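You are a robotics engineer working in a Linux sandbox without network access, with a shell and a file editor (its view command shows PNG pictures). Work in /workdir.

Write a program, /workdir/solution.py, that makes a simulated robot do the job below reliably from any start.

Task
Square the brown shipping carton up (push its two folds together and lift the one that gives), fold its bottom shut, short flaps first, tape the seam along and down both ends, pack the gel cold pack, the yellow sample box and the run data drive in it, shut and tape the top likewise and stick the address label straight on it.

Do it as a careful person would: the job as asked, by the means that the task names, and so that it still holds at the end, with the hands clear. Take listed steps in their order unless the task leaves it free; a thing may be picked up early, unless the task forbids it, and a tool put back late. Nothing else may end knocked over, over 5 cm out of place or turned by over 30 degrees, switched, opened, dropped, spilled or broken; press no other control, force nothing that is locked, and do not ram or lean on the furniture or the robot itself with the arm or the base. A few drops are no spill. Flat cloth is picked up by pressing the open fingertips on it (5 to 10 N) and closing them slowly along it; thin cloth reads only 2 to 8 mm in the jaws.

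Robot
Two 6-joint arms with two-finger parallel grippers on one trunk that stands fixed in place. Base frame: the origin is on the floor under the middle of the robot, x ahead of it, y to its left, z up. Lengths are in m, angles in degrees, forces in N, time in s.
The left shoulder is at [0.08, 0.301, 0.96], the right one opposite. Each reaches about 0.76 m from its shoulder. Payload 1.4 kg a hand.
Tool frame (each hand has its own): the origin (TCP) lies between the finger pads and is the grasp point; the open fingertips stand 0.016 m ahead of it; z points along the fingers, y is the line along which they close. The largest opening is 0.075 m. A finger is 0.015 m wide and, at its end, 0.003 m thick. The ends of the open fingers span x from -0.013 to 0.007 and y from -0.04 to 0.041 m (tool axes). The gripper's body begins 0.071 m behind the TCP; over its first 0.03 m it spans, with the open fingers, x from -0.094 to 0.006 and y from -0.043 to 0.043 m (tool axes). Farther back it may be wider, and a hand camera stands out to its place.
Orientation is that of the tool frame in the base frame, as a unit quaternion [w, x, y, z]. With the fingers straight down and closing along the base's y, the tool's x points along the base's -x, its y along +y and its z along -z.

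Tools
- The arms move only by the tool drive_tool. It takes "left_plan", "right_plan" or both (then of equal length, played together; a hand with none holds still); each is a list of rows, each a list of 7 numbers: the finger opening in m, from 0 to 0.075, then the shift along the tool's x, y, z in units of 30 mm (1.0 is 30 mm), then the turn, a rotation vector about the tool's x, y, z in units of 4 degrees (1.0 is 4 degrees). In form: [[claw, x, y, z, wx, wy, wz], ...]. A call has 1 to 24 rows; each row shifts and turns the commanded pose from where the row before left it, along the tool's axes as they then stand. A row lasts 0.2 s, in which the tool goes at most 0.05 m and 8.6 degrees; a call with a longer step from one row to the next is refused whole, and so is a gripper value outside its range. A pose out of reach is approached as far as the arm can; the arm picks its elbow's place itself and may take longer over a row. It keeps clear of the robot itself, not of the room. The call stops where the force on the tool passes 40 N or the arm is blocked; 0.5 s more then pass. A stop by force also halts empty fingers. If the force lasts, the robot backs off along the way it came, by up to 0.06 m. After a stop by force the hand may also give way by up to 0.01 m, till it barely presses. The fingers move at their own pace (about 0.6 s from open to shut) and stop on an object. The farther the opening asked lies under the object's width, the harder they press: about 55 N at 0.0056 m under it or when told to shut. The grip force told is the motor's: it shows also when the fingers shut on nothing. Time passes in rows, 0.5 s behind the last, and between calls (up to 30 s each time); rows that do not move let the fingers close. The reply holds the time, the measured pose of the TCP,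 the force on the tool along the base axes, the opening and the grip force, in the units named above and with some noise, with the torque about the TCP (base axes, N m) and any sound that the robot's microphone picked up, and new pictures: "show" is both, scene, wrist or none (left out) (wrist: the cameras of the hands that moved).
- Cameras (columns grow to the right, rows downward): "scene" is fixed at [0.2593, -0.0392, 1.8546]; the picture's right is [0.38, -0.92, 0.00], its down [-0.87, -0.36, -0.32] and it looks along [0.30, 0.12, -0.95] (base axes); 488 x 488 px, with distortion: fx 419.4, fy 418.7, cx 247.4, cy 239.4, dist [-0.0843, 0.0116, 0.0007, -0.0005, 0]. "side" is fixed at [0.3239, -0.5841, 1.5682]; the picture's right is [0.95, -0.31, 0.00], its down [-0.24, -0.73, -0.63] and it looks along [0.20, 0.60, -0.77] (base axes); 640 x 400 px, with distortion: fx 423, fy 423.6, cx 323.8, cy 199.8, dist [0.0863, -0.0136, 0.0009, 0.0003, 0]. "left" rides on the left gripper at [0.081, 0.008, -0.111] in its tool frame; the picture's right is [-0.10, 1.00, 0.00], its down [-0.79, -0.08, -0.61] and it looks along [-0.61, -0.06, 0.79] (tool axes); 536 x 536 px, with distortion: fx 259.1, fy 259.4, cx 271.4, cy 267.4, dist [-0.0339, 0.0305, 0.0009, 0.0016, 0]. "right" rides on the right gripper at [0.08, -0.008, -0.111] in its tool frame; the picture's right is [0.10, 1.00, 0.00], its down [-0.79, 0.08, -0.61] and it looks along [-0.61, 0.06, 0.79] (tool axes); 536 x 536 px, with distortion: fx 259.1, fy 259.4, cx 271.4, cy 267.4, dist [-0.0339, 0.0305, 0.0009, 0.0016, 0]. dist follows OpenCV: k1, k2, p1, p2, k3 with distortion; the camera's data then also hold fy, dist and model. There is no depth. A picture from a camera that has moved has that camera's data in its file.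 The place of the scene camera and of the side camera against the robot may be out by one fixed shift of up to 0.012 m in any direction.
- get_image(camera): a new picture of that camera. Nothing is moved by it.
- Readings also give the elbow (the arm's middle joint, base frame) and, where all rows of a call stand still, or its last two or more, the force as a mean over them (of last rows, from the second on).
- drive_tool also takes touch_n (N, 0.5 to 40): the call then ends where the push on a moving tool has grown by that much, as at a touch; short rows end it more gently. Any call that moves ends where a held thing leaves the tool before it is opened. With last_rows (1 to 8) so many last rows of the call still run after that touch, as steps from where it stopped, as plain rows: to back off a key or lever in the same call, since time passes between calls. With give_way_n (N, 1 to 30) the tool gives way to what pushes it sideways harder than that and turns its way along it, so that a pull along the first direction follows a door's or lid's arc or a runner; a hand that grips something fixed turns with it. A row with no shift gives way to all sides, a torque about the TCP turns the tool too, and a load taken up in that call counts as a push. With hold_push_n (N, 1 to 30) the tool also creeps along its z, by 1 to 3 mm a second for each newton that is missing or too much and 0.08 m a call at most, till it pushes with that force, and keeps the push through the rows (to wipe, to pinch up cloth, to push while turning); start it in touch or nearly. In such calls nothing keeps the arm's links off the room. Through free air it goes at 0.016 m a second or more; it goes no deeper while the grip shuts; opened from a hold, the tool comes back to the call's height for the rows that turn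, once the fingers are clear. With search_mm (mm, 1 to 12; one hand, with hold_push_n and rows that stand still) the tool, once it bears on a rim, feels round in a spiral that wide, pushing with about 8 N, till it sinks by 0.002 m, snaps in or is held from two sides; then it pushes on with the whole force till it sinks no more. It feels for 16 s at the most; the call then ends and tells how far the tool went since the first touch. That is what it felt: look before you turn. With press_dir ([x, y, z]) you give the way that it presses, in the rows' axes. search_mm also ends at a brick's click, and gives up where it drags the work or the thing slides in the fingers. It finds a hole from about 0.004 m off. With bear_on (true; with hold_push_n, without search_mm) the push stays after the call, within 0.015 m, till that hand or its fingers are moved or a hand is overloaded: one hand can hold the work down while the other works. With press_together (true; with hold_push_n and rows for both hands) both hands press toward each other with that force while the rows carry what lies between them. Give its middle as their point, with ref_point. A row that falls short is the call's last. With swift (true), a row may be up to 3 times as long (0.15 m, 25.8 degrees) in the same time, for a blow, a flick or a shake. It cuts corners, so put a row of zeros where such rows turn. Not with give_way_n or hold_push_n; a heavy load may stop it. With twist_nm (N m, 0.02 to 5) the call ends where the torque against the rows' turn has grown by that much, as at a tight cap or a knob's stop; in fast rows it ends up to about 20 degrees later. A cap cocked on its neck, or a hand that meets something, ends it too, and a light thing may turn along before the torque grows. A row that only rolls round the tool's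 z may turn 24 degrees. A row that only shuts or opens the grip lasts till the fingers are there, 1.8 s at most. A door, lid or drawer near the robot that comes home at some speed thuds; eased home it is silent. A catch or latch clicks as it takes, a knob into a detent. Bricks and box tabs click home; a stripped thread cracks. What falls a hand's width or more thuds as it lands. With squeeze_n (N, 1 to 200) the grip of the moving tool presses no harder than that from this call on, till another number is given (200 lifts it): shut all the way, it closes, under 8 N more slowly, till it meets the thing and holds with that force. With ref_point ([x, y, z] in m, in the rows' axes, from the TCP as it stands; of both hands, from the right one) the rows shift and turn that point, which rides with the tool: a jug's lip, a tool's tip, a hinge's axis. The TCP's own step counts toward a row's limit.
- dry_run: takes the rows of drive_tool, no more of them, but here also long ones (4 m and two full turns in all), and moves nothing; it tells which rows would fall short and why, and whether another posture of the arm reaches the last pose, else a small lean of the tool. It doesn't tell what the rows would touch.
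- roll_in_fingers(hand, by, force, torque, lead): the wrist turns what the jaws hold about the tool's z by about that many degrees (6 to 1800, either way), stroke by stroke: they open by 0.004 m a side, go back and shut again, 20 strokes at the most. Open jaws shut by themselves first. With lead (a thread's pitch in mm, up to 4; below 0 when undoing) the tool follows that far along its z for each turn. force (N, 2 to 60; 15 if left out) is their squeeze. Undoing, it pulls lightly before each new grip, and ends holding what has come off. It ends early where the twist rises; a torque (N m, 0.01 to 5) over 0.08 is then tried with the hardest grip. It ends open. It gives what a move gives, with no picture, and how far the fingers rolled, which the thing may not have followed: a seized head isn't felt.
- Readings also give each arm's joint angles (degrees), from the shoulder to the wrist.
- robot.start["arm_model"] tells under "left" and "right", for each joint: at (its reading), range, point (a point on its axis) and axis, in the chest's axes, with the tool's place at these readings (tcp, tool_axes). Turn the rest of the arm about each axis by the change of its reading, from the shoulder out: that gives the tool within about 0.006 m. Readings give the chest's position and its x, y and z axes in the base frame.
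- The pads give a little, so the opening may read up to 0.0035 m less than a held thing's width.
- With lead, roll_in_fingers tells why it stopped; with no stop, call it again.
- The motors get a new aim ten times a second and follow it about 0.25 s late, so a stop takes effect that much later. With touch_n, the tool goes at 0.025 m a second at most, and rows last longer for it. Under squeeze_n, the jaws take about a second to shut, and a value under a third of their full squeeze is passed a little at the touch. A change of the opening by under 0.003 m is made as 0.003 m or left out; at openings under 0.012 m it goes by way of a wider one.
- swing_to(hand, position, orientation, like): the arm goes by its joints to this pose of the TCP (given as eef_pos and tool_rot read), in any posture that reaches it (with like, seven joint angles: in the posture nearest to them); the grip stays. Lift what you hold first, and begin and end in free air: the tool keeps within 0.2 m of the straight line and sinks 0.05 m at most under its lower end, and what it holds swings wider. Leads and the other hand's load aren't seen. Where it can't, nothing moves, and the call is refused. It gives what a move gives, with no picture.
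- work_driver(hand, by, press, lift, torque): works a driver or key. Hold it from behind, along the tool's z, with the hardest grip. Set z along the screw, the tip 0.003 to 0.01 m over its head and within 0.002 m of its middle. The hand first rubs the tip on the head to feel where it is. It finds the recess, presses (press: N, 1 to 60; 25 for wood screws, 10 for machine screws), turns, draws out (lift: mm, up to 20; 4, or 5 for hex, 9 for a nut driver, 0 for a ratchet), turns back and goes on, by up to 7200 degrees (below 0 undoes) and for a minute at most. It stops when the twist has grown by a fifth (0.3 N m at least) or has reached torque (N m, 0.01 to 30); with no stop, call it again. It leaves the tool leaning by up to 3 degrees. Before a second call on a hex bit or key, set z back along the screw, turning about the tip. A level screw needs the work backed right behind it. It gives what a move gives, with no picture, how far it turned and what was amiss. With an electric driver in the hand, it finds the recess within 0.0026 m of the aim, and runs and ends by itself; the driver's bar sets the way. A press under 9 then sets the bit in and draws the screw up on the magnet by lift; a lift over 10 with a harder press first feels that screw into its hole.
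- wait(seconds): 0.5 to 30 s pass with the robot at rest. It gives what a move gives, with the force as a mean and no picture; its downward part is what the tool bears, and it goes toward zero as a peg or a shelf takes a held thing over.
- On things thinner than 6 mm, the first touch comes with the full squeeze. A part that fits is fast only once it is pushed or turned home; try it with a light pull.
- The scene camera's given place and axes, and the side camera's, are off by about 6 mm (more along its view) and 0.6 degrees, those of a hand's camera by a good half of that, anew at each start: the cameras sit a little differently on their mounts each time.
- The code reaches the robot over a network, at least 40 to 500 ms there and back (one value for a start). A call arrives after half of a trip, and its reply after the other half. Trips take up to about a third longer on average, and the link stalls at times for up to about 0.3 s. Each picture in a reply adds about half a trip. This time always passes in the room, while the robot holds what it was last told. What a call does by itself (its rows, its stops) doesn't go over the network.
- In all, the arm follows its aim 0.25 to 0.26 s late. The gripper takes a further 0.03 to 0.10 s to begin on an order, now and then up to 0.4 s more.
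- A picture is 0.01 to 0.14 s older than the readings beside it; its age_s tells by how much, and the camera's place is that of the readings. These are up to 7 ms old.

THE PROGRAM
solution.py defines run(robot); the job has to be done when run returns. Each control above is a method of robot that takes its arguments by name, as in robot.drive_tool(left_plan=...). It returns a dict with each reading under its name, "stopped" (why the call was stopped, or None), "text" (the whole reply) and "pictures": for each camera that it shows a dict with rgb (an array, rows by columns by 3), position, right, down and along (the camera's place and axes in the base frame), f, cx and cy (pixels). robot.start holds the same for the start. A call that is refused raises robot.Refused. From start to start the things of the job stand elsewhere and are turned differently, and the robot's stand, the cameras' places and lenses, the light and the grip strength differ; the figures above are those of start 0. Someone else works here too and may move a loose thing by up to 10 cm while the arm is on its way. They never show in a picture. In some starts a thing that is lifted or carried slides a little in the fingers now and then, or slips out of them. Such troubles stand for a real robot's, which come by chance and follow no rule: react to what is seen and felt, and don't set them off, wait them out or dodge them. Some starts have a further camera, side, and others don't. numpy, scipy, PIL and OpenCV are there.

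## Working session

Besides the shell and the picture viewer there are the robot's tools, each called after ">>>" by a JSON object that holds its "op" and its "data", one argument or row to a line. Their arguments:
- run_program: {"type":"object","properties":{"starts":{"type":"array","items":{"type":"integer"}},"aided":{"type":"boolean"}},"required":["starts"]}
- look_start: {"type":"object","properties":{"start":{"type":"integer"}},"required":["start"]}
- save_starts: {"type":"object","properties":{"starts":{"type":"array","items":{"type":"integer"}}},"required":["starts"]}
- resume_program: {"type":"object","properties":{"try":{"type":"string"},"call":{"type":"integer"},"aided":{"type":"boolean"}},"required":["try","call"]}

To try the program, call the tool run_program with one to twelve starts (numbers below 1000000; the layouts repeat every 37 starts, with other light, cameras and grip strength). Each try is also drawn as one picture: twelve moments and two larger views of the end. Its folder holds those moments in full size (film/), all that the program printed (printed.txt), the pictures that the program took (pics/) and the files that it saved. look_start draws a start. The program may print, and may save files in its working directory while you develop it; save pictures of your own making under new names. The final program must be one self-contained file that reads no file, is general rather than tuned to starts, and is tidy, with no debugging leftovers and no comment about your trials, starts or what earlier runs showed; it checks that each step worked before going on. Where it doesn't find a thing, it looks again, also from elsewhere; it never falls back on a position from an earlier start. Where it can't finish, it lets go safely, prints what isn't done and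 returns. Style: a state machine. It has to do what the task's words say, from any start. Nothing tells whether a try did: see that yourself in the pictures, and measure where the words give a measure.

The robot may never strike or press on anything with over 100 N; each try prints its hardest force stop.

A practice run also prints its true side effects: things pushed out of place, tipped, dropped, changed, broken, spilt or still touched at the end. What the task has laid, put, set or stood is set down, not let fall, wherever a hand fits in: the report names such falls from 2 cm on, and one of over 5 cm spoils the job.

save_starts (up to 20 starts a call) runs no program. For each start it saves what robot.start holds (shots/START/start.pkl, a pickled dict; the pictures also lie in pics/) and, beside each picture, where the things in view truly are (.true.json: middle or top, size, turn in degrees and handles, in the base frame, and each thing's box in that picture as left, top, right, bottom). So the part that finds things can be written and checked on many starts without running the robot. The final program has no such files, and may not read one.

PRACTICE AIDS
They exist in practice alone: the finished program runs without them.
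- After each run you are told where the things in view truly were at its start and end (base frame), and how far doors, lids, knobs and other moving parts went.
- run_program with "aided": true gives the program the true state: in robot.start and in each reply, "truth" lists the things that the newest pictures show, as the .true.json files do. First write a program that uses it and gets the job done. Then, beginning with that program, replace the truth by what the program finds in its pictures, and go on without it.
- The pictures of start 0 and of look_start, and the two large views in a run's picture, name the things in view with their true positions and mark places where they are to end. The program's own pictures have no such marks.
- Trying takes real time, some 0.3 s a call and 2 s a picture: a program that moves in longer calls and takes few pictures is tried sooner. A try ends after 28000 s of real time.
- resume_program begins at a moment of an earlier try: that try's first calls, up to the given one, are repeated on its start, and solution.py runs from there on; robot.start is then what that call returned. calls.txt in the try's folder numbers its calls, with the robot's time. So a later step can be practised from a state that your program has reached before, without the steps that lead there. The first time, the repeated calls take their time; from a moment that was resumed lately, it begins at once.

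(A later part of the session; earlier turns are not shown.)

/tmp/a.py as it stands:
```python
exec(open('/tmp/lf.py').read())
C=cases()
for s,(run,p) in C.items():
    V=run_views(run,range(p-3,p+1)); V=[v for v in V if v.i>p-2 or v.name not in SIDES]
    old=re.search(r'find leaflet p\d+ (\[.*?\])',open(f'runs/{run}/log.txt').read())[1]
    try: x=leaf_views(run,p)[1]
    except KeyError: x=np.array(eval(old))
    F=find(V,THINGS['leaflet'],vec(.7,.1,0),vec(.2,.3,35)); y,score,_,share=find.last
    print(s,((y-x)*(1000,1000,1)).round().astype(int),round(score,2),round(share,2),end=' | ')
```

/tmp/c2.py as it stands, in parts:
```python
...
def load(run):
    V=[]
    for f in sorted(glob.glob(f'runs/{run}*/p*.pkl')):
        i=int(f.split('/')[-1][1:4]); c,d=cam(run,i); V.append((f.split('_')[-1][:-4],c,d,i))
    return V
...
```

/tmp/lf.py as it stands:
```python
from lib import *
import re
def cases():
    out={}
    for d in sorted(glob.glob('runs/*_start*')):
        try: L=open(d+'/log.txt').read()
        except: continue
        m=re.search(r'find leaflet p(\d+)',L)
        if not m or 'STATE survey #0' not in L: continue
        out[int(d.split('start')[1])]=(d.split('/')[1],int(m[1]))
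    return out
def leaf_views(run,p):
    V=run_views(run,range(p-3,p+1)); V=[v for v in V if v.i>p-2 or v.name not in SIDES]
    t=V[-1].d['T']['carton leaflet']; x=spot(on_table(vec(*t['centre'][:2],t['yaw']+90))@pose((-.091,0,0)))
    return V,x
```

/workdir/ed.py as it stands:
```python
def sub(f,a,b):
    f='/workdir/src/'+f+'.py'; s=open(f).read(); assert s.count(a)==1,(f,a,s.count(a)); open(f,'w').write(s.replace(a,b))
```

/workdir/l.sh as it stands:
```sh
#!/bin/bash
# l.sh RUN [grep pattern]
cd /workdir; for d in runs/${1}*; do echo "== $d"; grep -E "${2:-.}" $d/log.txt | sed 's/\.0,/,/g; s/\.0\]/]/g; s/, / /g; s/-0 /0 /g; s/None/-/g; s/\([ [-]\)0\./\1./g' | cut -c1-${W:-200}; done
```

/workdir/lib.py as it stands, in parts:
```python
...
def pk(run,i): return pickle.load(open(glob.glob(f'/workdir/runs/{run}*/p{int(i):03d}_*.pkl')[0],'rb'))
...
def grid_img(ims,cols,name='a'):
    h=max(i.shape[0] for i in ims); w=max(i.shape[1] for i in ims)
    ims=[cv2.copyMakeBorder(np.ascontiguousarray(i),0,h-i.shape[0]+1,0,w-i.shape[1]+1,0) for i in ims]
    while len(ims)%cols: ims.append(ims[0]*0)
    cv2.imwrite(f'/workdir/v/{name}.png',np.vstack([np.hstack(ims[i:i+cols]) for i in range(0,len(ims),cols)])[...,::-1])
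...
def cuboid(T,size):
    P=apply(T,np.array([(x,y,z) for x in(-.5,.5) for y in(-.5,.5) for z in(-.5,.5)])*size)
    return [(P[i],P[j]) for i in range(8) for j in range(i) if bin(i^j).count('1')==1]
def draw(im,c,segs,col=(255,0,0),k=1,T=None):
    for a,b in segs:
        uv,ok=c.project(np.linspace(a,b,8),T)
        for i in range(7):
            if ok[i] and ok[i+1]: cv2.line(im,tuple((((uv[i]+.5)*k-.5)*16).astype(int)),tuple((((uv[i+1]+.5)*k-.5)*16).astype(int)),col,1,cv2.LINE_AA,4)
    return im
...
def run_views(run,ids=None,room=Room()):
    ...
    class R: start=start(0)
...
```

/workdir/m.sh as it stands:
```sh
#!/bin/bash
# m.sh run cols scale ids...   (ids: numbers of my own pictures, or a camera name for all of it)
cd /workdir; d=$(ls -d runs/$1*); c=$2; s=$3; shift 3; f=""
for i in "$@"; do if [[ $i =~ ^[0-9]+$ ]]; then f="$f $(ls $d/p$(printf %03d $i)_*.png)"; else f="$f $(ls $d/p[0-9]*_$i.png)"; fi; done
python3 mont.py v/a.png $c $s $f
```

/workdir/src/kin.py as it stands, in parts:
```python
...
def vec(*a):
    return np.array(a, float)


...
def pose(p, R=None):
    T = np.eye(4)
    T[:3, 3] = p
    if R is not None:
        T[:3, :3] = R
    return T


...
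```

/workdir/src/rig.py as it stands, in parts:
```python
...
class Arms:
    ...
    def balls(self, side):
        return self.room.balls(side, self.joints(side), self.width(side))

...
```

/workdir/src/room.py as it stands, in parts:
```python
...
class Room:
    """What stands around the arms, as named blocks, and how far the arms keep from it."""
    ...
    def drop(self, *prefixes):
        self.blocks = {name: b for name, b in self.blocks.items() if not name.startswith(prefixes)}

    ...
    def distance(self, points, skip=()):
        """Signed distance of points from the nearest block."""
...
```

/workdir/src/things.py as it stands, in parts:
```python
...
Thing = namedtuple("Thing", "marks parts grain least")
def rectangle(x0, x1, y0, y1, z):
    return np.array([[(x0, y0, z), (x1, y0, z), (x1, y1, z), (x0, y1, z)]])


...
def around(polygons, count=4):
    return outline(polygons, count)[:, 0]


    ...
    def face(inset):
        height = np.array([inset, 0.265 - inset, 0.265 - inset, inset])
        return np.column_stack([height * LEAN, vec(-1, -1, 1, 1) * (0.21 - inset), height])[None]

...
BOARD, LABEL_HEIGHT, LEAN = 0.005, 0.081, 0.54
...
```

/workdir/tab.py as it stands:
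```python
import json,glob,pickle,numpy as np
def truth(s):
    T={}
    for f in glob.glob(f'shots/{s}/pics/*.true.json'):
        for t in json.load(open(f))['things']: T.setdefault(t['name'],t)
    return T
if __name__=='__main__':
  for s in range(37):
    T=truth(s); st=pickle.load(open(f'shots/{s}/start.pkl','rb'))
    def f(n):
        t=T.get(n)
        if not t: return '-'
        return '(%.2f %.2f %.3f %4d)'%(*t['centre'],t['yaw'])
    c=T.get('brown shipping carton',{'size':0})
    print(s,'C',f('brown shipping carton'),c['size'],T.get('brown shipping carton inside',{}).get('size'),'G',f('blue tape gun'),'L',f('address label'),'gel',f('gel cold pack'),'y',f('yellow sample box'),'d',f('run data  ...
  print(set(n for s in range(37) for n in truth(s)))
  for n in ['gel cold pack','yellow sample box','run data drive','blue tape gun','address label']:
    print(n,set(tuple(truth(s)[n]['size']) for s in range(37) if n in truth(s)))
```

```bash
cd /workdir && python3 -c "
import numpy as np
a=np.load('/tmp/acc.npy'); h=np.linspace(.265,0,150); y=np.linspace(.21,-.21,210)
r=a[116]; i=np.flatnonzero((r>.45)&(y<0)); print(y[i[0]],y[i[-1]])
c=a[:,136]; i=np.flatnonzero((c>.45)&(h<.085)); print(h[i[0]],h[i[-1]])
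"; W=240 ./l.sh 091_start175 | awk '/STATE long_flaps/{p=1} p' | head -42
```

```text
-0.053253588516746414 -0.1477033492822967
0.06936241610738253 0.010671140939597312
STATE long_flaps #206 sim 305 real 457 cpu 14
station [.39 -.05 51] .95
rating move the carton 1.0
glance carton p91 .887 .886
SEE p95 Inverted [.392 -.054 50.448] [1 89 1 97] .88 sk 0 | in [.388 -.055 .921 51] tilt 90 wall 90 b [93 89 0 0] t [0 0 1 -]
rating fold the flaps 1.0
glance carton p99 .921 .92
reached [90.438 92.146]
SEE p103 Inverted [.392 -.056 50.29] [51 89 51 96] .86 sk -2 | in [.385 -.057 .921 51] tilt 90 wall 88 b [93 89 50 49]
STATE long_flaps #253 sim 373 real 567 cpu 18
station [.39 -.05 51] .95
STATE take_gun #253 sim 373 real 568 cpu 20
park [.554 -.412 -96.697] 1.0 .093
find tape gun p106 [.363 -.299 6.081] err [1 -1 1] .79 .89 True
rating take the tape gun 1.0
glance tape gun p109 .738 .736
gun width .022
STATE take_gun #274 sim 404 real 620 cpu 22
find tape gun p112 [.553 -.41 -97.019] err [1 -2 -0] .67 .92 True
rating take the tape gun 1.0
glance tape gun p115 .655 .651
gun shift [-1 -1 4] [0 0 -0] 1.0
gun width .022
STATE tape #288 sim 420 real 646 cpu 23
gun shift [1 -1 -0] [-.1 2.3 -.5] 1.0
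rating tape the carton 1.0
glance carton p121 .898 .898
  >>#332 ['heard: rip rip']
  >>#338 ["right hand out of reach approached as far as the arm can: row 3 (row 3: the arm would meet the robot's body; short by .008 m and 1.0 degrees)"]
  >>#339 ["right hand out of reach approached as far as the arm can: row 1 (row 1: the arm would meet the robot's body; short by .012 m and .0 degrees)"]
  >>#340 ["right hand out of reach approached as far as the arm can: row 1 (row 1: the arm would meet the robot's body; short by .016 m and 1.0 degrees)"]
  >>#344 ["right hand out of reach approached as far as the arm can: row 1 (row 1: the arm would meet the robot's body; short by .009 m and 2.0 degrees)"]
!! again the tape gun missed the carton
STATE recover #344 sim 487 real 789 cpu 24
  >>#345 ["right hand out of reach approached as far as the arm can: row 8 (row 8: the arm would meet the robot's body; short by .003 m and .0 degrees)"]
SEE p129 Inverted [.391 -.061 50.601] [90 90 91 85] .96 sk -1 | in [.384 -.057 .921 51] tilt 90 wall 88 b [93 90 90 90] t [0 - 0 1]
STATE tape #350 sim 493 real 802 cpu 24
rating tape the carton .95
  >>#353 ["right hand out of reach approached as far as the arm can: row 1 (row 1: the arm would meet the robot's body; short by .017 m and 2.0 degrees)"]
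  >>#354 ["right hand out of reach approached as far as the arm can: row 1 (row 1: the arm would meet the robot's body; short by .037 m and 4.0 degrees)"]
  >>#355 ["right hand out of reach approached as far as the arm can: row 1 (row 1: the arm would meet the robot's body; short by .032 m and 3.0 degrees)"]
!! again an arm was stopped on its way
```

```bash
cd /workdir && cat src/room.py src/rig.py
```

```text
# The balls at the square end of the gripper's body, whose corners stand out of them.
HEEL = slice(10, 12)


def hand_balls(opening):
    """Balls (x, y, z, radius in the tool frame) that fill the gripper; the first four are the fingers' ends."""
    y = opening / 2
    pairs = [(-0.003, y + 0.002, 0.008, 0.008), (-0.010, y + 0.002, -0.015, 0.014), (-0.008, y, -0.048, 0.016),
             (-0.05, y, -0.054, 0.021), (-0.018, 0.019, -0.090, 0.027), (-0.070, 0.019, -0.090, 0.027)]
    balls = [(x, s * side, z, r) for x, side, z, r in pairs for s in (1, -1)]
    return np.array(balls + [(-0.044, 0, -0.125, 0.036), (0.081, 0, -0.111, 0.021), (0.03, 0, -0.122, 0.014)])


def apart(some, others):
    """Least gap between two sets of balls, for each row of their centres."""
    a, a_radii, b, b_radii = map(np.float32, (*some, *others))
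    squares = (a * a).sum(2)[:, :, None] + (b * b).sum(2)[:, None] - 2 * a @ b.transpose(0, 2, 1)
    return (np.sqrt(np.abs(squares)) - (a_radii[:, None] + b_radii)).min((1, 2))


def shy(balls):
    """The robot keeps its arms some way from each other, but for the fingers' ends."""
    centres, radii = balls
    return centres, radii + np.r_[[0] * 4, [0.009] * 11, [0] * (len(radii) - 26), [0.015] * 11]


class Room:
    """What stands around the arms, as named blocks, and how far the arms keep from it."""

    def __init__(self):
        self.blocks = {}
        self.put("stand", pose((0.03, 0, 0.82)), (0.28, 0.88, 0.085))
        self.put("pole", pose((-0.07, 0, 1.4)), (0.07, 0.07, 1.0))
        self.load = {side: np.zeros((0, 4)) for side in SIDES}

    def put(self, name, T, size):
        self.blocks[name] = (np.float32(inv(T)[:3]), np.float32(size)[:, None] / 2)

    def drop(self, *prefixes):
        self.blocks = {name: b for name, b in self.blocks.items() if not name.startswith(prefixes)}

    def swap(self, prefix, blocks):
        self.drop(prefix)
        for i, (T, size) in enumerate(blocks):
            self.put("%s %d" % (prefix, i), T, size)

    def empty_handed(self):
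        """A copy to plan in, with nothing held."""
        room = Room()
        room.blocks = dict(self.blocks)
        return room

    def balls(self, side, Q, opening):
        shoulder, elbow, pitch, wrist, T, motor = arm_points(side, Q)
        hand = np.vstack([hand_balls(opening), self.load[side]])
        links = [motor, wrist, pitch] + [elbow + (pitch - elbow) * t for t in (0, 0.25, 0.5, 0.75)]
        links += [shoulder + (elbow - shoulder) * t for t in (0.72, 0.48, 0.24, 0)]
        centres = hand[:, :3] @ T[:, :3, :3].transpose(0, 2, 1) + T[:, None, :3, 3]
        radii = np.r_[hand[:, 3], 0.034, 0.043, 0.043, 0.05, 0.042, 0.036, 0.036, 0.04, 0.04, 0.04, 0.052]
        return np.concatenate([centres, np.stack(links, 1)], 1), radii

    def posed(self, side, T, opening=0.0):
        return self.balls(side, ik(side, T)[0], opening)

    def distance(self, points, skip=()):
        """Signed distance of points from the nearest block."""
        columns = np.ascontiguousarray(points.reshape(-1, 3).T, np.float32)
        least = np.ones(columns.shape[1], np.float32)
        for name, (back, half) in self.blocks.items():
            if not name.startswith(skip):
                d = np.abs(back[:, :3] @ columns + back[:, 3:]) - half
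                least = np.minimum(least, np.sqrt((np.maximum(d, 0) ** 2).sum(0)) + np.minimum(d.max(0), 0))
        return least.reshape(points.shape[:-1])

    def clearance(self, side, Q, opening, other=None, skip=(), touch=()):
        """Least gap for each row of joint angles; only the fingers' ends may meet the blocks in touch."""
        centres, radii = self.balls(side, Q, opening)
        gap = self.distance(centres, skip) - radii
        gap[:, HEEL] = np.minimum(gap[:, HEEL], centres[:, HEEL, 2] - TABLE - 0.047)
        if touch:
            gap[:, :4] = self.distance(centres[:, :4], skip + touch) - radii[:4]
        gap = np.minimum(gap[:, :-1].min(1), apart((centres[:, :-11], radii[:-11]), (centres[:, -3:], radii[-3:] + 0.02)))
        return gap if other is None else np.minimum(gap, apart(shy((centres, radii)), shy(other)))

    def route(self, side, start, goal, opening, other):
        """Joint angles to pass through from start to goal, clear of the room and of the other arm."""
        ends = np.maximum(self.clearance(side, np.array([start, goal]), opening, other), -0.02) - 0.004

        def cost(nodes):
            Q = np.vstack([np.linspace(a, b, int(np.abs(b - a).max() / 2.5) + 2) for a, b in zip(nodes, nodes[1:])])
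            gone = np.r_[0, np.cumsum(np.linalg.norm(np.diff(arm_points(side, Q)[4][:, :3, 3], axis=0), axis=1))]
            outreach = arm_points(side, Q * vec(0, 1, 1, 1, 1, 1), AS_READ)[3][:, 0] - 0.06
            wanted = np.minimum(0.035, np.minimum(ends[0] + 0.2 * gone, ends[1] + 0.2 * (gone[-1] - gone)))
            short = max(0.0, (wanted - self.clearance(side, Q, opening, other)).max(),
                        min(0.06, outreach[0]) - outreach.min() - 0.005)
            turn = sum(np.abs(b - a).max() for a, b in zip(nodes, nodes[1:]))
            return gone[-1] + turn / 300 + (1 + 100 * short if short else 0), short

        def raised(q, by):
            return np.clip(q - by * vec(0, 1, 0.35, -0.6, 0, 0), Q_LOW + 3, Q_HIGH - 3)

        best = [start, goal]
        least, short = cost(best)
        if not short:
            return best
        random = np.random.default_rng(0)
        for n in range(260):
            if n < 16:
                middle = [raised(start, (0, 12, 25, 45)[n % 4]), raised(goal, (0, 12, 25, 45)[n // 4])]
            else:
                around = best[1:-1] if n % 2 and len(best) > 2 else [raised(start, 25), raised(goal, 25)]
                spread = random.choice([6, 15, 30])
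                middle = [np.clip(q + random.normal(0, spread, 6), Q_LOW + 3, Q_HIGH - 3) for q in around]
            value, lack = cost([start, *middle, goal])
            if value < least:
                best, least, short = [start, *middle, goal], value, lack
            if not short and n >= 15:
                break
        return best if short < 0.015 else None


class GiveUp(Exception):
    """The job can't be carried on."""


    """A step has to be begun anew."""


def read_pose(reply, side):
    w, x, y, z = reply[side + "_tool_rot"]
    return pose(reply[side + "_eef_pos"], Rotation.from_quat([x, y, z, w]).as_matrix())


def other_side(side):
    return SIDES[side == "left"]


def both(make):
    return {side: make(side) for side in SIDES}


def aside(side):
    return pose((0.2, 0.52 * SIGN[side], 1.02), aim(60 * SIGN[side], 10))


def paces(A, B, step, turn):
    """In how many steps of at most this length and turn one pose is reached from the other."""
    D = inv(A) @ B
    return max(1, math.ceil(max(np.linalg.norm(D[:3, 3]) / step, angle_of(D[:3, :3]) / turn) - 1e-6))


class Arms:
    """Moves both arms through poses in the base frame, allowing for their softness and friction."""

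    def __init__(self, robot, room):
        self.robot, self.room, self.reply = robot, room, robot.start
        self.told, self.sent = both(self.joints), both(lambda side: read_pose(self.reply, side))
        self.claw = both(lambda side: 0.075)
        self.tip = both(lambda side: TIP)
        self.weight = both(lambda side: (0.0, TIP))
        self.lead = both(lambda side: np.zeros(6))
        self.trim = both(lambda side: np.zeros(6))
        self.unsure = set()
        self.heard = []

    def at(self, side):
        return fk(side, self.joints(side))

    def aimed(self, side):
        return fk(side, self.told[side])

    def force(self, side):
        return np.array(self.reply[side + "_wrist_force"], float)

    def width(self, side):
        return self.reply[side + "_grip_width"]

    def joints(self, side):
        return np.delete(self.reply[side + "_joint angles"], 2)

    def balls(self, side):
        return self.room.balls(side, self.joints(side), self.width(side))

    def point(self, side, T=None):
        """Where the working point of a hand is: the fingers' ends or the tip of what it holds."""
        return apply(self.at(side) if T is None else T, self.tip[side])

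    def carry(self, side, balls=(), weight=0.0, middle=TIP, tip=TIP):
        """Note what a hand holds, in its tool frame."""
        self.room.load[side] = np.reshape(balls, (-1, 4))
        self.weight[side], self.tip[side] = (weight, middle), tip

    def emptied(self, side):
        return self.weight[side][0] > 0 and self.width(side) < 0.012

    def call(self, name, **arguments):
        reply = getattr(self.robot, name)(**arguments)
        self.heard += [line for line in reply["text"].split("\n") if "heard" in line]
        if name != "get_image":
            self.reply = reply
        return reply

    def past_friction(self, side, q):
        """A command, led on by the dead band of each joint in the way that the joint turns."""
        band = STICTION * (1 + 0.12 * self.weight[side][0])
        self.lead[side] = np.clip(self.lead[side] + 2 * (q - self.told[side]), -band, band)
        self.told[side] = q
        return fk(side, np.clip(q + self.lead[side], Q_LOW + vec(0, 0, 24, 0, 0, 0), Q_HIGH), AS_READ)

    def row(self, side, T):
        step, self.sent[side] = inv(self.sent[side]) @ T, T
        return [float(v) for v in (self.claw[side], *(step[:3, 3] / 0.03), *(np.degrees(rotvec(step[:3, :3])) / 4))]

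    def note_halt(self, sides, marks):
        """A row that fell just short stays the command, with its push; otherwise the command is where the hands are."""
        shortfall = re.search(r"\(row (\d+):[^)]*?short by ([\d.]+) m", self.reply["text"])
        if shortfall and float(shortfall[2]) < 0.013 and not self.reply["stopped"]:
            self.told, self.sent = marks[int(shortfall[1]) - 1]
        else:
            for side in sides:
                self.told[side], self.sent[side] = self.joints(side), read_pose(self.reply, side)
        self.unsure.update(SIDES)

    def play(self, paths, **options):
        """One row for each set of joint angles. False if the arms were stopped or fell short."""
        rows, marks = {side: [] for side in paths}, []
        for i in range(max(len(path) for path in paths.values())):
            legs = {side: (self.sent[side], self.past_friction(side, path[min(i, len(path) - 1)]))
                    for side, path in paths.items()}
            count = max(paces(a, b, 0.0495, 8.5) for a, b in legs.values())
            for k in range(count):
                for side, (a, b) in legs.items():
                    rows[side].append(self.row(side, blend(a, b, (k + 1) / count)))
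                marks.append((dict(self.told), dict(self.sent)))
        for first in range(0, len(marks), 24):
            reply = self.call("drive_tool", **{side + "_plan": rows[side][first:first + 24] for side in rows}, **options)
            short = reply["stopped"] or "out of reach" in reply["text"]
            if short:
                self.note_halt(paths, marks[first:])
            if "left the tool" in reply["text"] and any(weight for weight, _ in self.weight.values()):
                self.hold(1.5)
            if any(map(self.emptied, SIDES)):
                raise Again("a thing has slipped out of the fingers")
            if short:
                return False
        return True

    def braced(self, side, q, force=(0, 0, 0)):
        """What to tell the soft joints so that they stand at q with their load, the working point pushing with a force."""
        (weight, middle), T = self.weight[side], fk(side, q)
        loads = [(np.asarray(force, float), self.point(side, T)), (weight * UP, apply(T, middle))]
        wrench = sum(np.r_[f, np.cross(p - T[:3, 3], f)] for f, p in loads)
        return q + self.trim[side] + np.degrees(jacobian(side, q).T @ wrench / STIFFNESS)

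    def command(self, side, T, force=(0, 0, 0)):
        return fk(side, self.braced(side, ik(side, T)[0], force))

    def move(self, targets, step=0.02, turn=6.0, **options):
        """Straight through a pose or a list of poses for each hand, keeping pace; a pose may come with a force."""
        stages = {side: [self.command(side, *(t if isinstance(t, tuple) else (t,))) for t in (T if isinstance(T, list) else [T])]
                  for side, T in targets.items()}
        paths = {side: [self.aimed(side)] for side in stages}
        for i in range(max(len(poses) for poses in stages.values())):
            legs = {side: (paths[side][-1], poses[min(i, len(poses) - 1)]) for side, poses in stages.items()}
            count = max(paces(a, b, step, turn) for a, b in legs.values())
            for side, (a, b) in legs.items():
                paths[side] += [blend(a, b, (k + 1) / count) for k in range(count)]
        arrived = self.play({side: ik_rows(side, np.array(path[1:]))[0] for side, path in paths.items()}, **options)
        if not arrived and any(words in self.reply["text"] for words in ("passed its limit", "was blocked")):
            raise Again("a hand met something hard")
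        return arrived

    def left_over(self, targets):
        return {side: self.point(side, T) - self.point(side) for side, T in targets.items()}

    def settle(self, targets, within=0.003, tries=2):
        """In free air, bring the hands to these poses as the readings have them."""
        self.move(targets)
        for _ in range(tries):
            astray = {side: targets[side] for side, v in self.left_over(targets).items() if np.linalg.norm(v) > within}
            if not astray:
                break
            for side, T in astray.items():
                self.trim[side] += 0.8 * np.clip(ik(side, T)[0] - self.joints(side), -3, 3)
            self.move(astray)

    def spring(self, side):
        """The force with which the working point bears on things, judged by how far the joints lag."""
        q = self.joints(side)
        free = self.braced(side, q)
        give = np.array([self.braced(side, q, f) - free for f in np.eye(3)]) / STICTION
        return np.linalg.solve(give @ give.T + 0.005 * np.eye(3), give @ ((self.told[side] - free) / STICTION))

    def softness(self, side, way):
        """How far the working point yields along a way for each newton."""
        q = self.joints(side)
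        return np.radians(self.braced(side, q, way) - self.braced(side, q)) ** 2 @ STIFFNESS

    def push(self, targets, ways, least, most, step=0.012):
        """Toward a pose for each hand, its push along a way kept between two forces. Gives the way left to go."""
        stages = {}
        for side, T in targets.items():
            way = unit(ways[side])
            push, soft = np.clip(self.spring(side) @ way, least, most), self.softness(side, way)
            ahead = self.left_over(targets)[side] @ way
            stages[side] = moved(T, way * (np.clip(ahead, (least - push) * soft, (most - push) * soft) - ahead)), push * way
        self.move(stages, step)
        return {side: v @ unit(ways[side]) for side, v in self.left_over(targets).items()}

    def follow(self, targets, most):
        """To a pose for each hand, keeping up the force that it meets, to a limit. Gives the longest way left."""
        forces = {side: self.spring(side) for side in targets}
        self.move({side: (targets[side], f * min(1, most / (np.linalg.norm(f) + 1e-9))) for side, f in forces.items()}, 0.012)
        return max(np.linalg.norm(v) for v in self.left_over(targets).values())

    def relax(self, *sides):
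        self.move({side: self.at(side) for side in sides}, 0.012)

    def hold(self, seconds):
        self.call("wait", seconds=max(0.5, seconds))

    def grip(self, side, opening, **options):
        self.claw[side] = opening
        return self.play({side: [self.told[side]]}, **options)

    def anchor(self, side):
        """After a stop the commanded pose is known only roughly: set it afresh, in free air."""
        q = np.clip(ik(side, self.sent[side], AS_READ)[0], Q_LOW + 1, Q_HIGH - 1)
        T = fk(side, q, AS_READ)
        x, y, z, w = Rotation.from_matrix(T[:3, :3]).as_quat()
        try:
            self.call("swing_to", hand=side, position=T[:3, 3].tolist(), orientation=[w, x, y, z],
                      like=np.insert(q, 2, 0).tolist())
        except self.robot.Refused:
            return
        self.sent[side] = T
        self.unsure.discard(side)

    def route(self, side, goal, speed):
        start = np.clip(self.joints(side), Q_LOW, Q_HIGH)
        opening = max(self.claw[side], self.width(side))
        nodes = self.room.route(side, start, ik(side, goal)[0], opening, self.balls(other_side(side)))
        if nodes is None:
            return None
        Q = np.vstack([np.linspace(a, b, int(np.abs(b - a).max() / 0.5) + 2) for a, b in zip(nodes, nodes[1:])])
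        T = arm_points(side, Q)[4]
        turns = np.degrees(np.linalg.norm(rotvec(T[1:, :3, :3] @ T[:-1, :3, :3].transpose(0, 2, 1)), axis=1))
        effort = np.maximum.reduce([np.linalg.norm(np.diff(T[:, :3, 3], axis=0), axis=1) / 0.042, turns / 7.2,
                                    np.abs(np.diff(Q, axis=0)).max(1) / 10])
        gone = np.r_[0, np.cumsum(effort * (1 + 0.1 * self.weight[side][0]) / speed + 1e-9)]
        strides = np.minimum(1, 0.3 * np.arange(math.ceil(gone[-1] + 1.2), 0, -1))
        marks = gone[-1] * np.cumsum(strides) / strides.sum()
        return np.column_stack([np.interp(marks, gone, Q[:, j]) for j in range(6)])

    def go(self, targets, speed=1.0):
        """Through free air to a pose for each hand, round whatever is in the way; an arm makes way for the other."""
        stuck = self.travel(targets, speed)
        if stuck:
            log('!! making way for', stuck) #D
            other = other_side(stuck)
            if any(self.travel(some, speed) for some in ({other: aside(other)}, {stuck: targets[stuck]}, targets)):
                raise Again("there is no free way for the %s arm" % stuck)

    def travel(self, targets, speed):
        """Gives an arm for which there is no way, if any."""
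        targets, stops = dict(targets), 0
        while targets:
            routes = {side: self.route(side, T, speed) for side, T in targets.items()}
            routes = {side: Q for side, Q in routes.items() if Q is not None}
            if not routes:
                return min(targets)
            if len(routes) == 2:
                count = max(len(Q) for Q in routes.values())
                left, right = (routes[side][np.minimum(np.arange(count), len(routes[side]) - 1)] for side in SIDES)
                moving = self.room.balls("right", right, self.claw["right"])
                if self.room.clearance("left", left, self.claw["left"], moving, skip=("",)).min() < 0.02 or stops:
                    del routes[SIDES[stops - 1]]
            for side in routes:
                self.trim[side] = np.zeros(6)
            arrived = self.play({side: [self.braced(side, q) for q in Q] for side, Q in routes.items()})
            if not arrived and any(paces(self.at(side), targets[side], 0.02, 6) > 1 for side in routes):
                stops, speed = stops + 1, speed * 0.6
                if stops == 3:
                    raise Again("an arm was stopped on its way")
                continue
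            for side in routes:
                del targets[side]
                if side in self.unsure:
                    self.anchor(side)
        return None
```

```bash
cd /workdir && PYTHONPATH=. python3 - <<'E'
from ed import sub
sub('things','''    def face(inset):
        height = np.array([inset, 0.265 - inset, 0.265 - inset, inset])
        return np.column_stack([height * LEAN, vec(-1, -1, 1, 1) * (0.21 - inset), height])[None]

    drawings = (0.154, 0.192), (0.051, 0.19), (-0.152, 0.212), (0.053, 0.123), (0.079, 0.037), (-0.065, 0.045), (-0.134, 0.045)
    marks = [("paper", around(face(0.008), 6)), ("dark", around(rectangle(-0.02, -0.008, -0.23, 0.23, 0), 6)),
             ("card", np.array([(z * LEAN, y, z) for y, z in drawings]))]
    return Thing(marks, [("paper", face(0))], (0.015, 6), 0.5)
''','''    leaning = np.array([(LEAN, 0, 1), (0, 1, 0), (0, 0, 0)])
    sheet, plan = rectangle(0, 0.265, -0.21, 0.21, 0), rectangle(0.01, 0.07, -0.148, -0.053, 0)
    drawings = np.array([(0.192, 0.154, 0), (0.19, 0.051, 0), (0.212, -0.152, 0), (0.123, 0.053, 0), (0.037, 0.079, 0),
                         (0.045, -0.065, 0), (0.045, -0.134, 0)])
    marks = [("paper", around(rectangle(0.008, 0.257, -0.202, 0.202, 0), 6) @ leaning), ("card", drawings @ leaning),
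             ("dark", around(rectangle(-0.02, -0.008, -0.23, 0.23, 0), 6))]
    return Thing(marks, [("paper", sheet @ leaning), ("card", plan @ leaning)], (0.015, 6), 0.5)
''')
E
./p /tmp/a.py; cat > /tmp/b.py <<'E'
from lib import *
for i in range(118,146):
    d=pk('091_start175',i); print(i,d['n'],np.delete(d['r']['right_joint angles'],2),d['r']['right_eef_pos'],d['r']['right_elbow'],np.delete(d['r']['left_joint angles'],2)) if i in (121,123,124,125,126,129,130,133,137,141) else 0
E
./p /tmp/b.py; ls runs/091_start175 | grep -E 'p1[23].*png' | tr '\n' ' '; ./m.sh 091_start175 3 1 124 125 126 127 128 129; sed -n '330,346p' runs/091_start175/calls.txt | cut -c1-200
```

```text
3 [  0 -10   0] 0.9 0.55 | 1 [-2 -1  1] 0.89 0.62 | 2 [3 0 0] 0.82 0.57 | 4 [-2  0  0] 0.73 0.55 | 7 [2 3 0] 0.78 0.56 | 9 [ 3 -1  1] 0.87 0.69 | 38 [-1 -2  1] 0.8 0.49 | 39 [-1  1  0] 0.79 0.47 | 40 [ 3 -2  1] 0.8 0.41 | 43 [ 1 -1  0] 0.84 0.63 | 46 [-8  4  0] 0.86 0.53 | 49 [0 1 0] 0.81 0.61 | 106 [20 10  0] 0.8 0.37 | 74 [  7 -10   0] 0.87 0.57 | 79 [4 5 1] 0.91 0.54 | 82 [-16  -1   0] 0.7 0.47 | 83 [3 3 1] 0.78 0.57 | 85 [3 3 1] 0.82 0.53 | 88 [ 3 -2 -1] 0.83 0.58 | 94 [3 0 0] 0.88 0.54 | 96 [-3  0  0] 0.76 0.57 | 127 [ 0 -5  1] 0.89 0.51 | 132 [0 2 0] 0.88 0.51 | 134 [-3  0  0] 0.85 0.57 | 136 [3 3 0] 0.63 0.48 | 144 [-3 -1  0] 0.86 0.55 | 150 [5 5 2] 0.89 0.59 | 153 [ 3 -1  1] 0.88 0.66 | 154 [-1 -1  0] 0.85 0.49 | 155 [-1  0 -1] 0.86 0.72 | 156 [  1 -10   1] 0.76 0.54 | 158 [ 0 -3  2] 0.87 0.5 | 161 [-7 -1  0] 0.74 0.58 | 163 [ 0 -1  0] 0.92 0.84 | 165 [ 2 -1  2] 0.85 0.66 | 166 [-2 -2  0] 0.87 0.57 | 167 [ 0 -3  3] 0.76 0.37 | 170 [ 0  0 -1] 0.75 0.72 | 172 [-4  3  0] 0.79 0.64 | 174 [1 3 0] 0.86 0.67 | 175 [1 3 0] 0.8 0.61 | 176 [-3 -1  1] 0.76 0.44 | 177 [-6  3 -1] 0.86 0.72 | 178 [-1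  2  0] 0.84 0.62 | 179 [-2  0  0] 0.9 0.67 | 182 [2 0 0] 0.88 0.55 | 183 [-5 -2  0] 0.84 0.52 | 184 [-3  3  0] 0.88 0.53 | 121 295 [ -9.   32.4 100.3 -50.3  32.7  32.4] [0.6074, -0.2319, 1.0433] [0.2201, -0.325, 1.1831] [47.3 14.2 79.5 62.8 93.8  5.4]
123 307 [ -8.2  30.1 103.  -50.1  33.   31.5] [0.5974, -0.224, 1.0448] [0.211, -0.322, 1.188] [ 47.5  13.8 100.5  39.9  94.4   5.5]
124 316 [ -5.9  18.  101.9 -36.9  35.5  30.9] [0.572, -0.2033, 1.122] [0.1611, -0.3099, 1.211] [ 47.5  13.8 100.5  39.9  94.4   5.5]
125 327 [ -1.6   9.  113.8 -39.5  40.2  30.3] [0.5314, -0.1716, 1.1195] [0.1212, -0.3019, 1.2212] [17.  41.1 84.6 43.1 31.8 68.3]
126 342 [ 97.8   3.8 130.4 -49.  136.8 -62.6] [0.1505, 0.132, 1.0888] [0.055, -0.263, 1.2231] [17.  41.1 84.8 43.3 32.3 68. ]
129 350 [ 97.3   5.7 131.6 -55.7 142.6 -72.8] [0.1661, 0.1151, 1.0908] [0.0539, -0.2539, 1.2231] [ -1.1 -21.  113.6  73.   43.4  -3.9]
130 351 [ 97.3   5.7 131.6 -55.7 142.6 -72.8] [0.1661, 0.1151, 1.0908] [0.0539, -0.2539, 1.2231] [ -1.1 -21.  113.6  73.   43.4  -3.9]
133 363 [ 98.2   3.8 132.1 -57.  146.  -75. ] [0.1652, 0.1015, 1.1034] [0.055, -0.2631, 1.2231] [  0.  -21.7 114.2  71.8  43.5  -2.3]
137 374 [ 98.2   3.4 132.1 -58.5 146.9 -75.6] [0.1666, 0.0979, 1.1094] [0.0551, -0.265, 1.2239] [  0.4 -22.1 114.4  71.4  44.1  -1.4]
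141 385 [ 98.2   3.4 132.1 -58.5 147.1 -75.6] [0.167, 0.0972, 1.1093] [0.0551, -0.265, 1.2239] [  0.1 -21.7 114.9  71.8  43.2  -2. ]
p120_left.png p121_right.png p122_right.png p123_right.png p124_right.png p125_right.png p126_right.png p127_left.png p128_scene.png p129_side.png p130_right.png p131_left.png p132_scene.png p133_side.png p134_right.png p135_left.png p136_scene.png p137_side.png p138_right.png p139_left.png 330 468.2 s drive_tool
331 470.2 s drive_tool
332 472.4 s drive_tool
333 474.4 s drive_tool
334 476.4 s drive_tool
335 478.4 s drive_tool
336 479.2 s drive_tool
337 480.1 s drive_tool
338 481.3 s drive_tool
339 482.1 s drive_tool
340 482.9 s drive_tool
341 484.7 s drive_tool
342 484.8 s get_image
343 486.1 s drive_tool
344 486.9 s drive_tool
345 489.2 s drive_tool
346 492.0 s drive_tool
```

View /workdir/v/a.png

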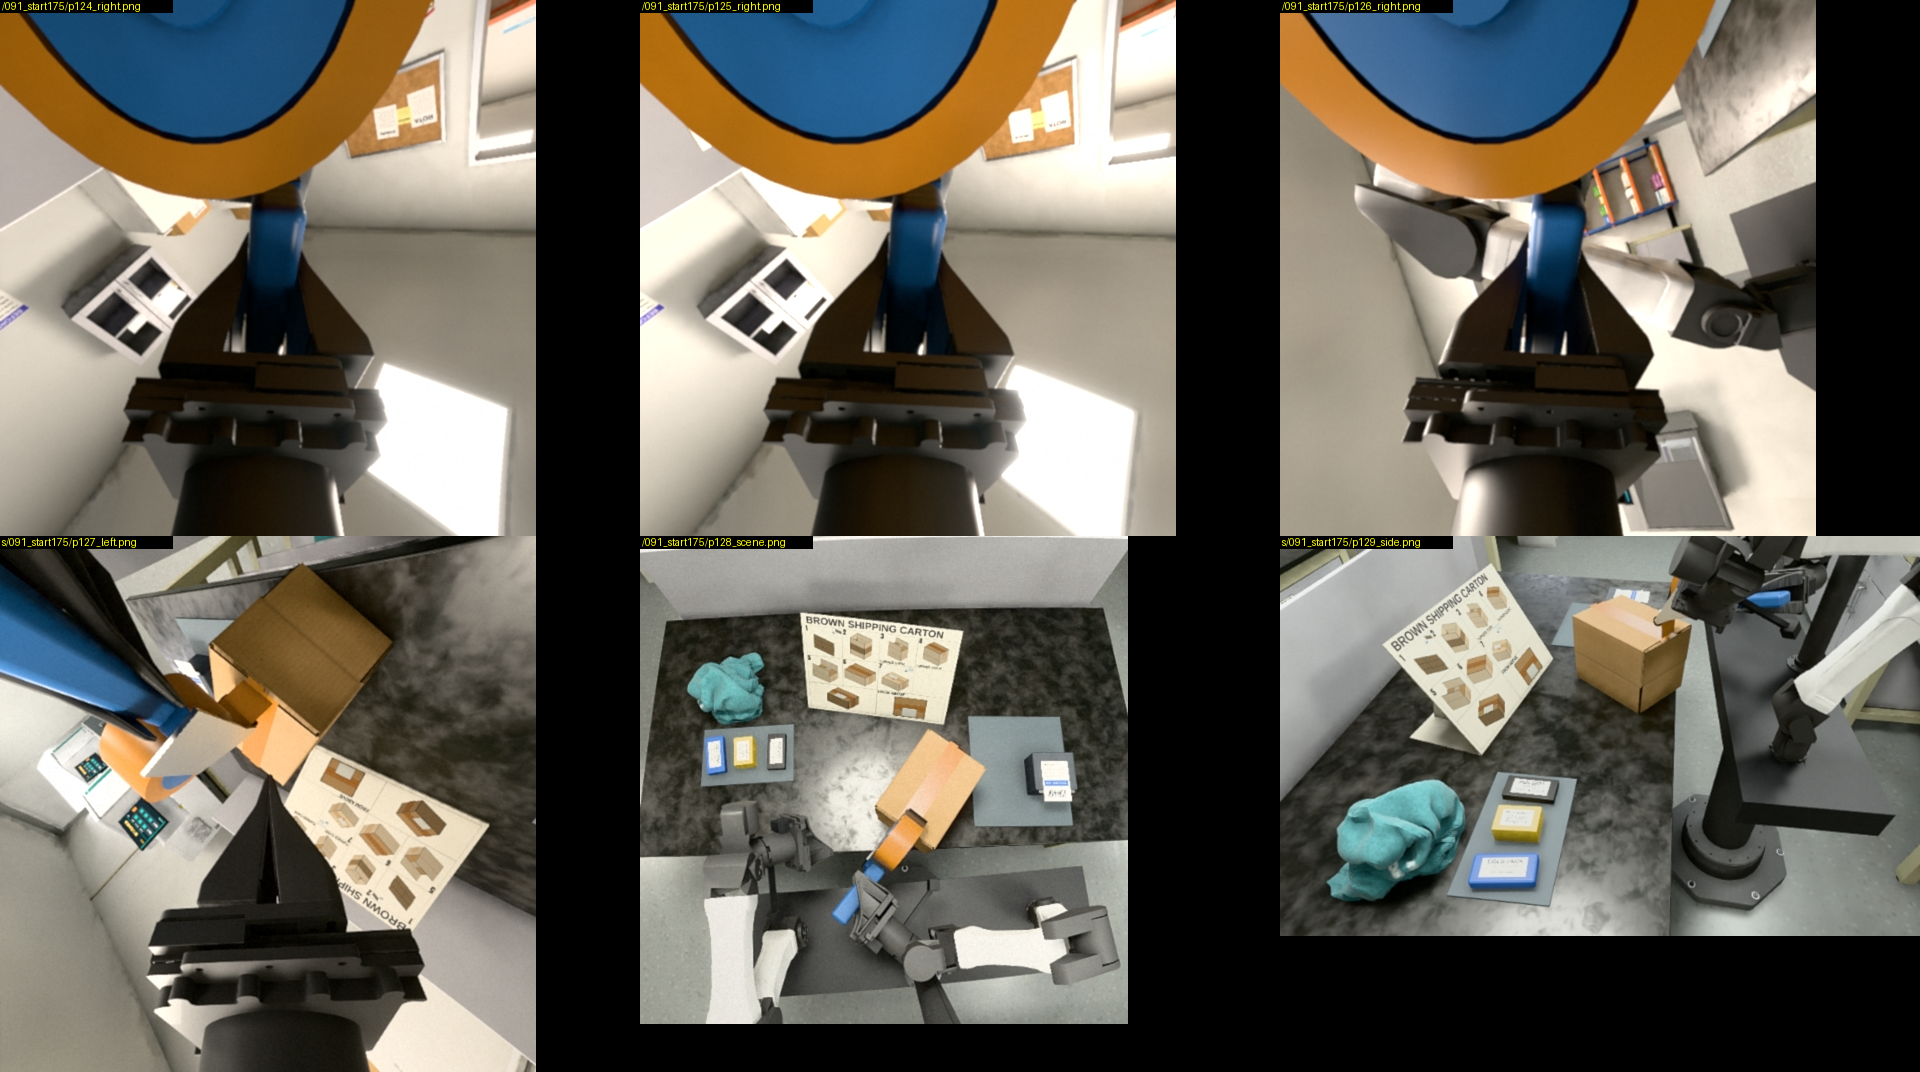

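```bash
cd /workdir && cat > /tmp/b.py <<'E'
from lib import *
V=run_views('091_start175',[3,4,128,129,132,133,144,145]); room=Room(); ims=[]
for v in V:
    im=v.rgb.copy(); draw(im,v,cuboid(pose((-.07,0,1.36)),(.07,.07,1.0))); draw(im,v,cuboid(pose((0.03, 0, 0.82)), (0.28, 0.88, 0.085)),(0,255,0)); ims.append(im)
    q=np.delete(v.d['r']['right_joint angles'],2); c,r=room.balls('right',q,.022); R=Room(); R.drop('stand'); g=R.distance(c[0])-r; print(v.i,g.min(),len(g)-g.argmin(),c[0][g.argmin()], c[0][-11:-8])
grid_img(ims[:4]+ims[6:],3)
E
./p /tmp/b.py; grep -c "robot's body" runs/09*/log.txt runs/08[79]*/log.txt | grep -v ':0'
```

```text
3 0.24798567295074464 8 [ 0.081 -0.31   1.219] [[ 0.247 -0.582  1.194]
 [ 0.215 -0.529  1.187]
 [ 0.21  -0.522  1.261]]
4 0.24798567295074464 8 [ 0.081 -0.31   1.219] [[ 0.247 -0.582  1.194]
 [ 0.215 -0.529  1.187]
 [ 0.21  -0.522  1.261]]
128 0.030039993643760685 10 [0.038 0.029 1.082] [[ 0.038  0.025  1.145]
 [ 0.038  0.029  1.082]
 [ 0.046 -0.045  1.077]]
129 0.030039993643760685 10 [0.038 0.029 1.082] [[ 0.038  0.025  1.145]
 [ 0.038  0.029  1.082]
 [ 0.046 -0.045  1.077]]
132 0.025555414676666263 10 [0.034 0.023 1.092] [[ 0.034  0.015  1.154]
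 [ 0.034  0.023  1.092]
 [ 0.043 -0.05   1.083]]
133 0.025555414676666263 10 [0.034 0.023 1.092] [[ 0.034  0.015  1.154]
 [ 0.034  0.023  1.092]
 [ 0.043 -0.05   1.083]]
144 0.025130835890769962 10 [0.033 0.021 1.096] [[ 0.034  0.012  1.158]
 [ 0.033  0.021  1.096]
 [ 0.043 -0.051  1.085]]
145 0.025130835890769962 10 [0.033 0.021 1.096] [[ 0.034  0.012  1.158]
 [ 0.033  0.021  1.096]
 [ 0.043 -0.051  1.085]]
runs/091_start155/log.txt:1
runs/091_start172/log.txt:1
runs/091_start175/log.txt:21
runs/091_start177/log.txt:1
runs/091_start178/log.txt:1
runs/091_start179/log.txt:1
runs/091_start182/log.txt:3
runs/091_start183/log.txt:2
runs/087_start155/log.txt:2
runs/087_start161/log.txt:1
runs/087_start165/log.txt:1
runs/087_start170/log.txt:2
```

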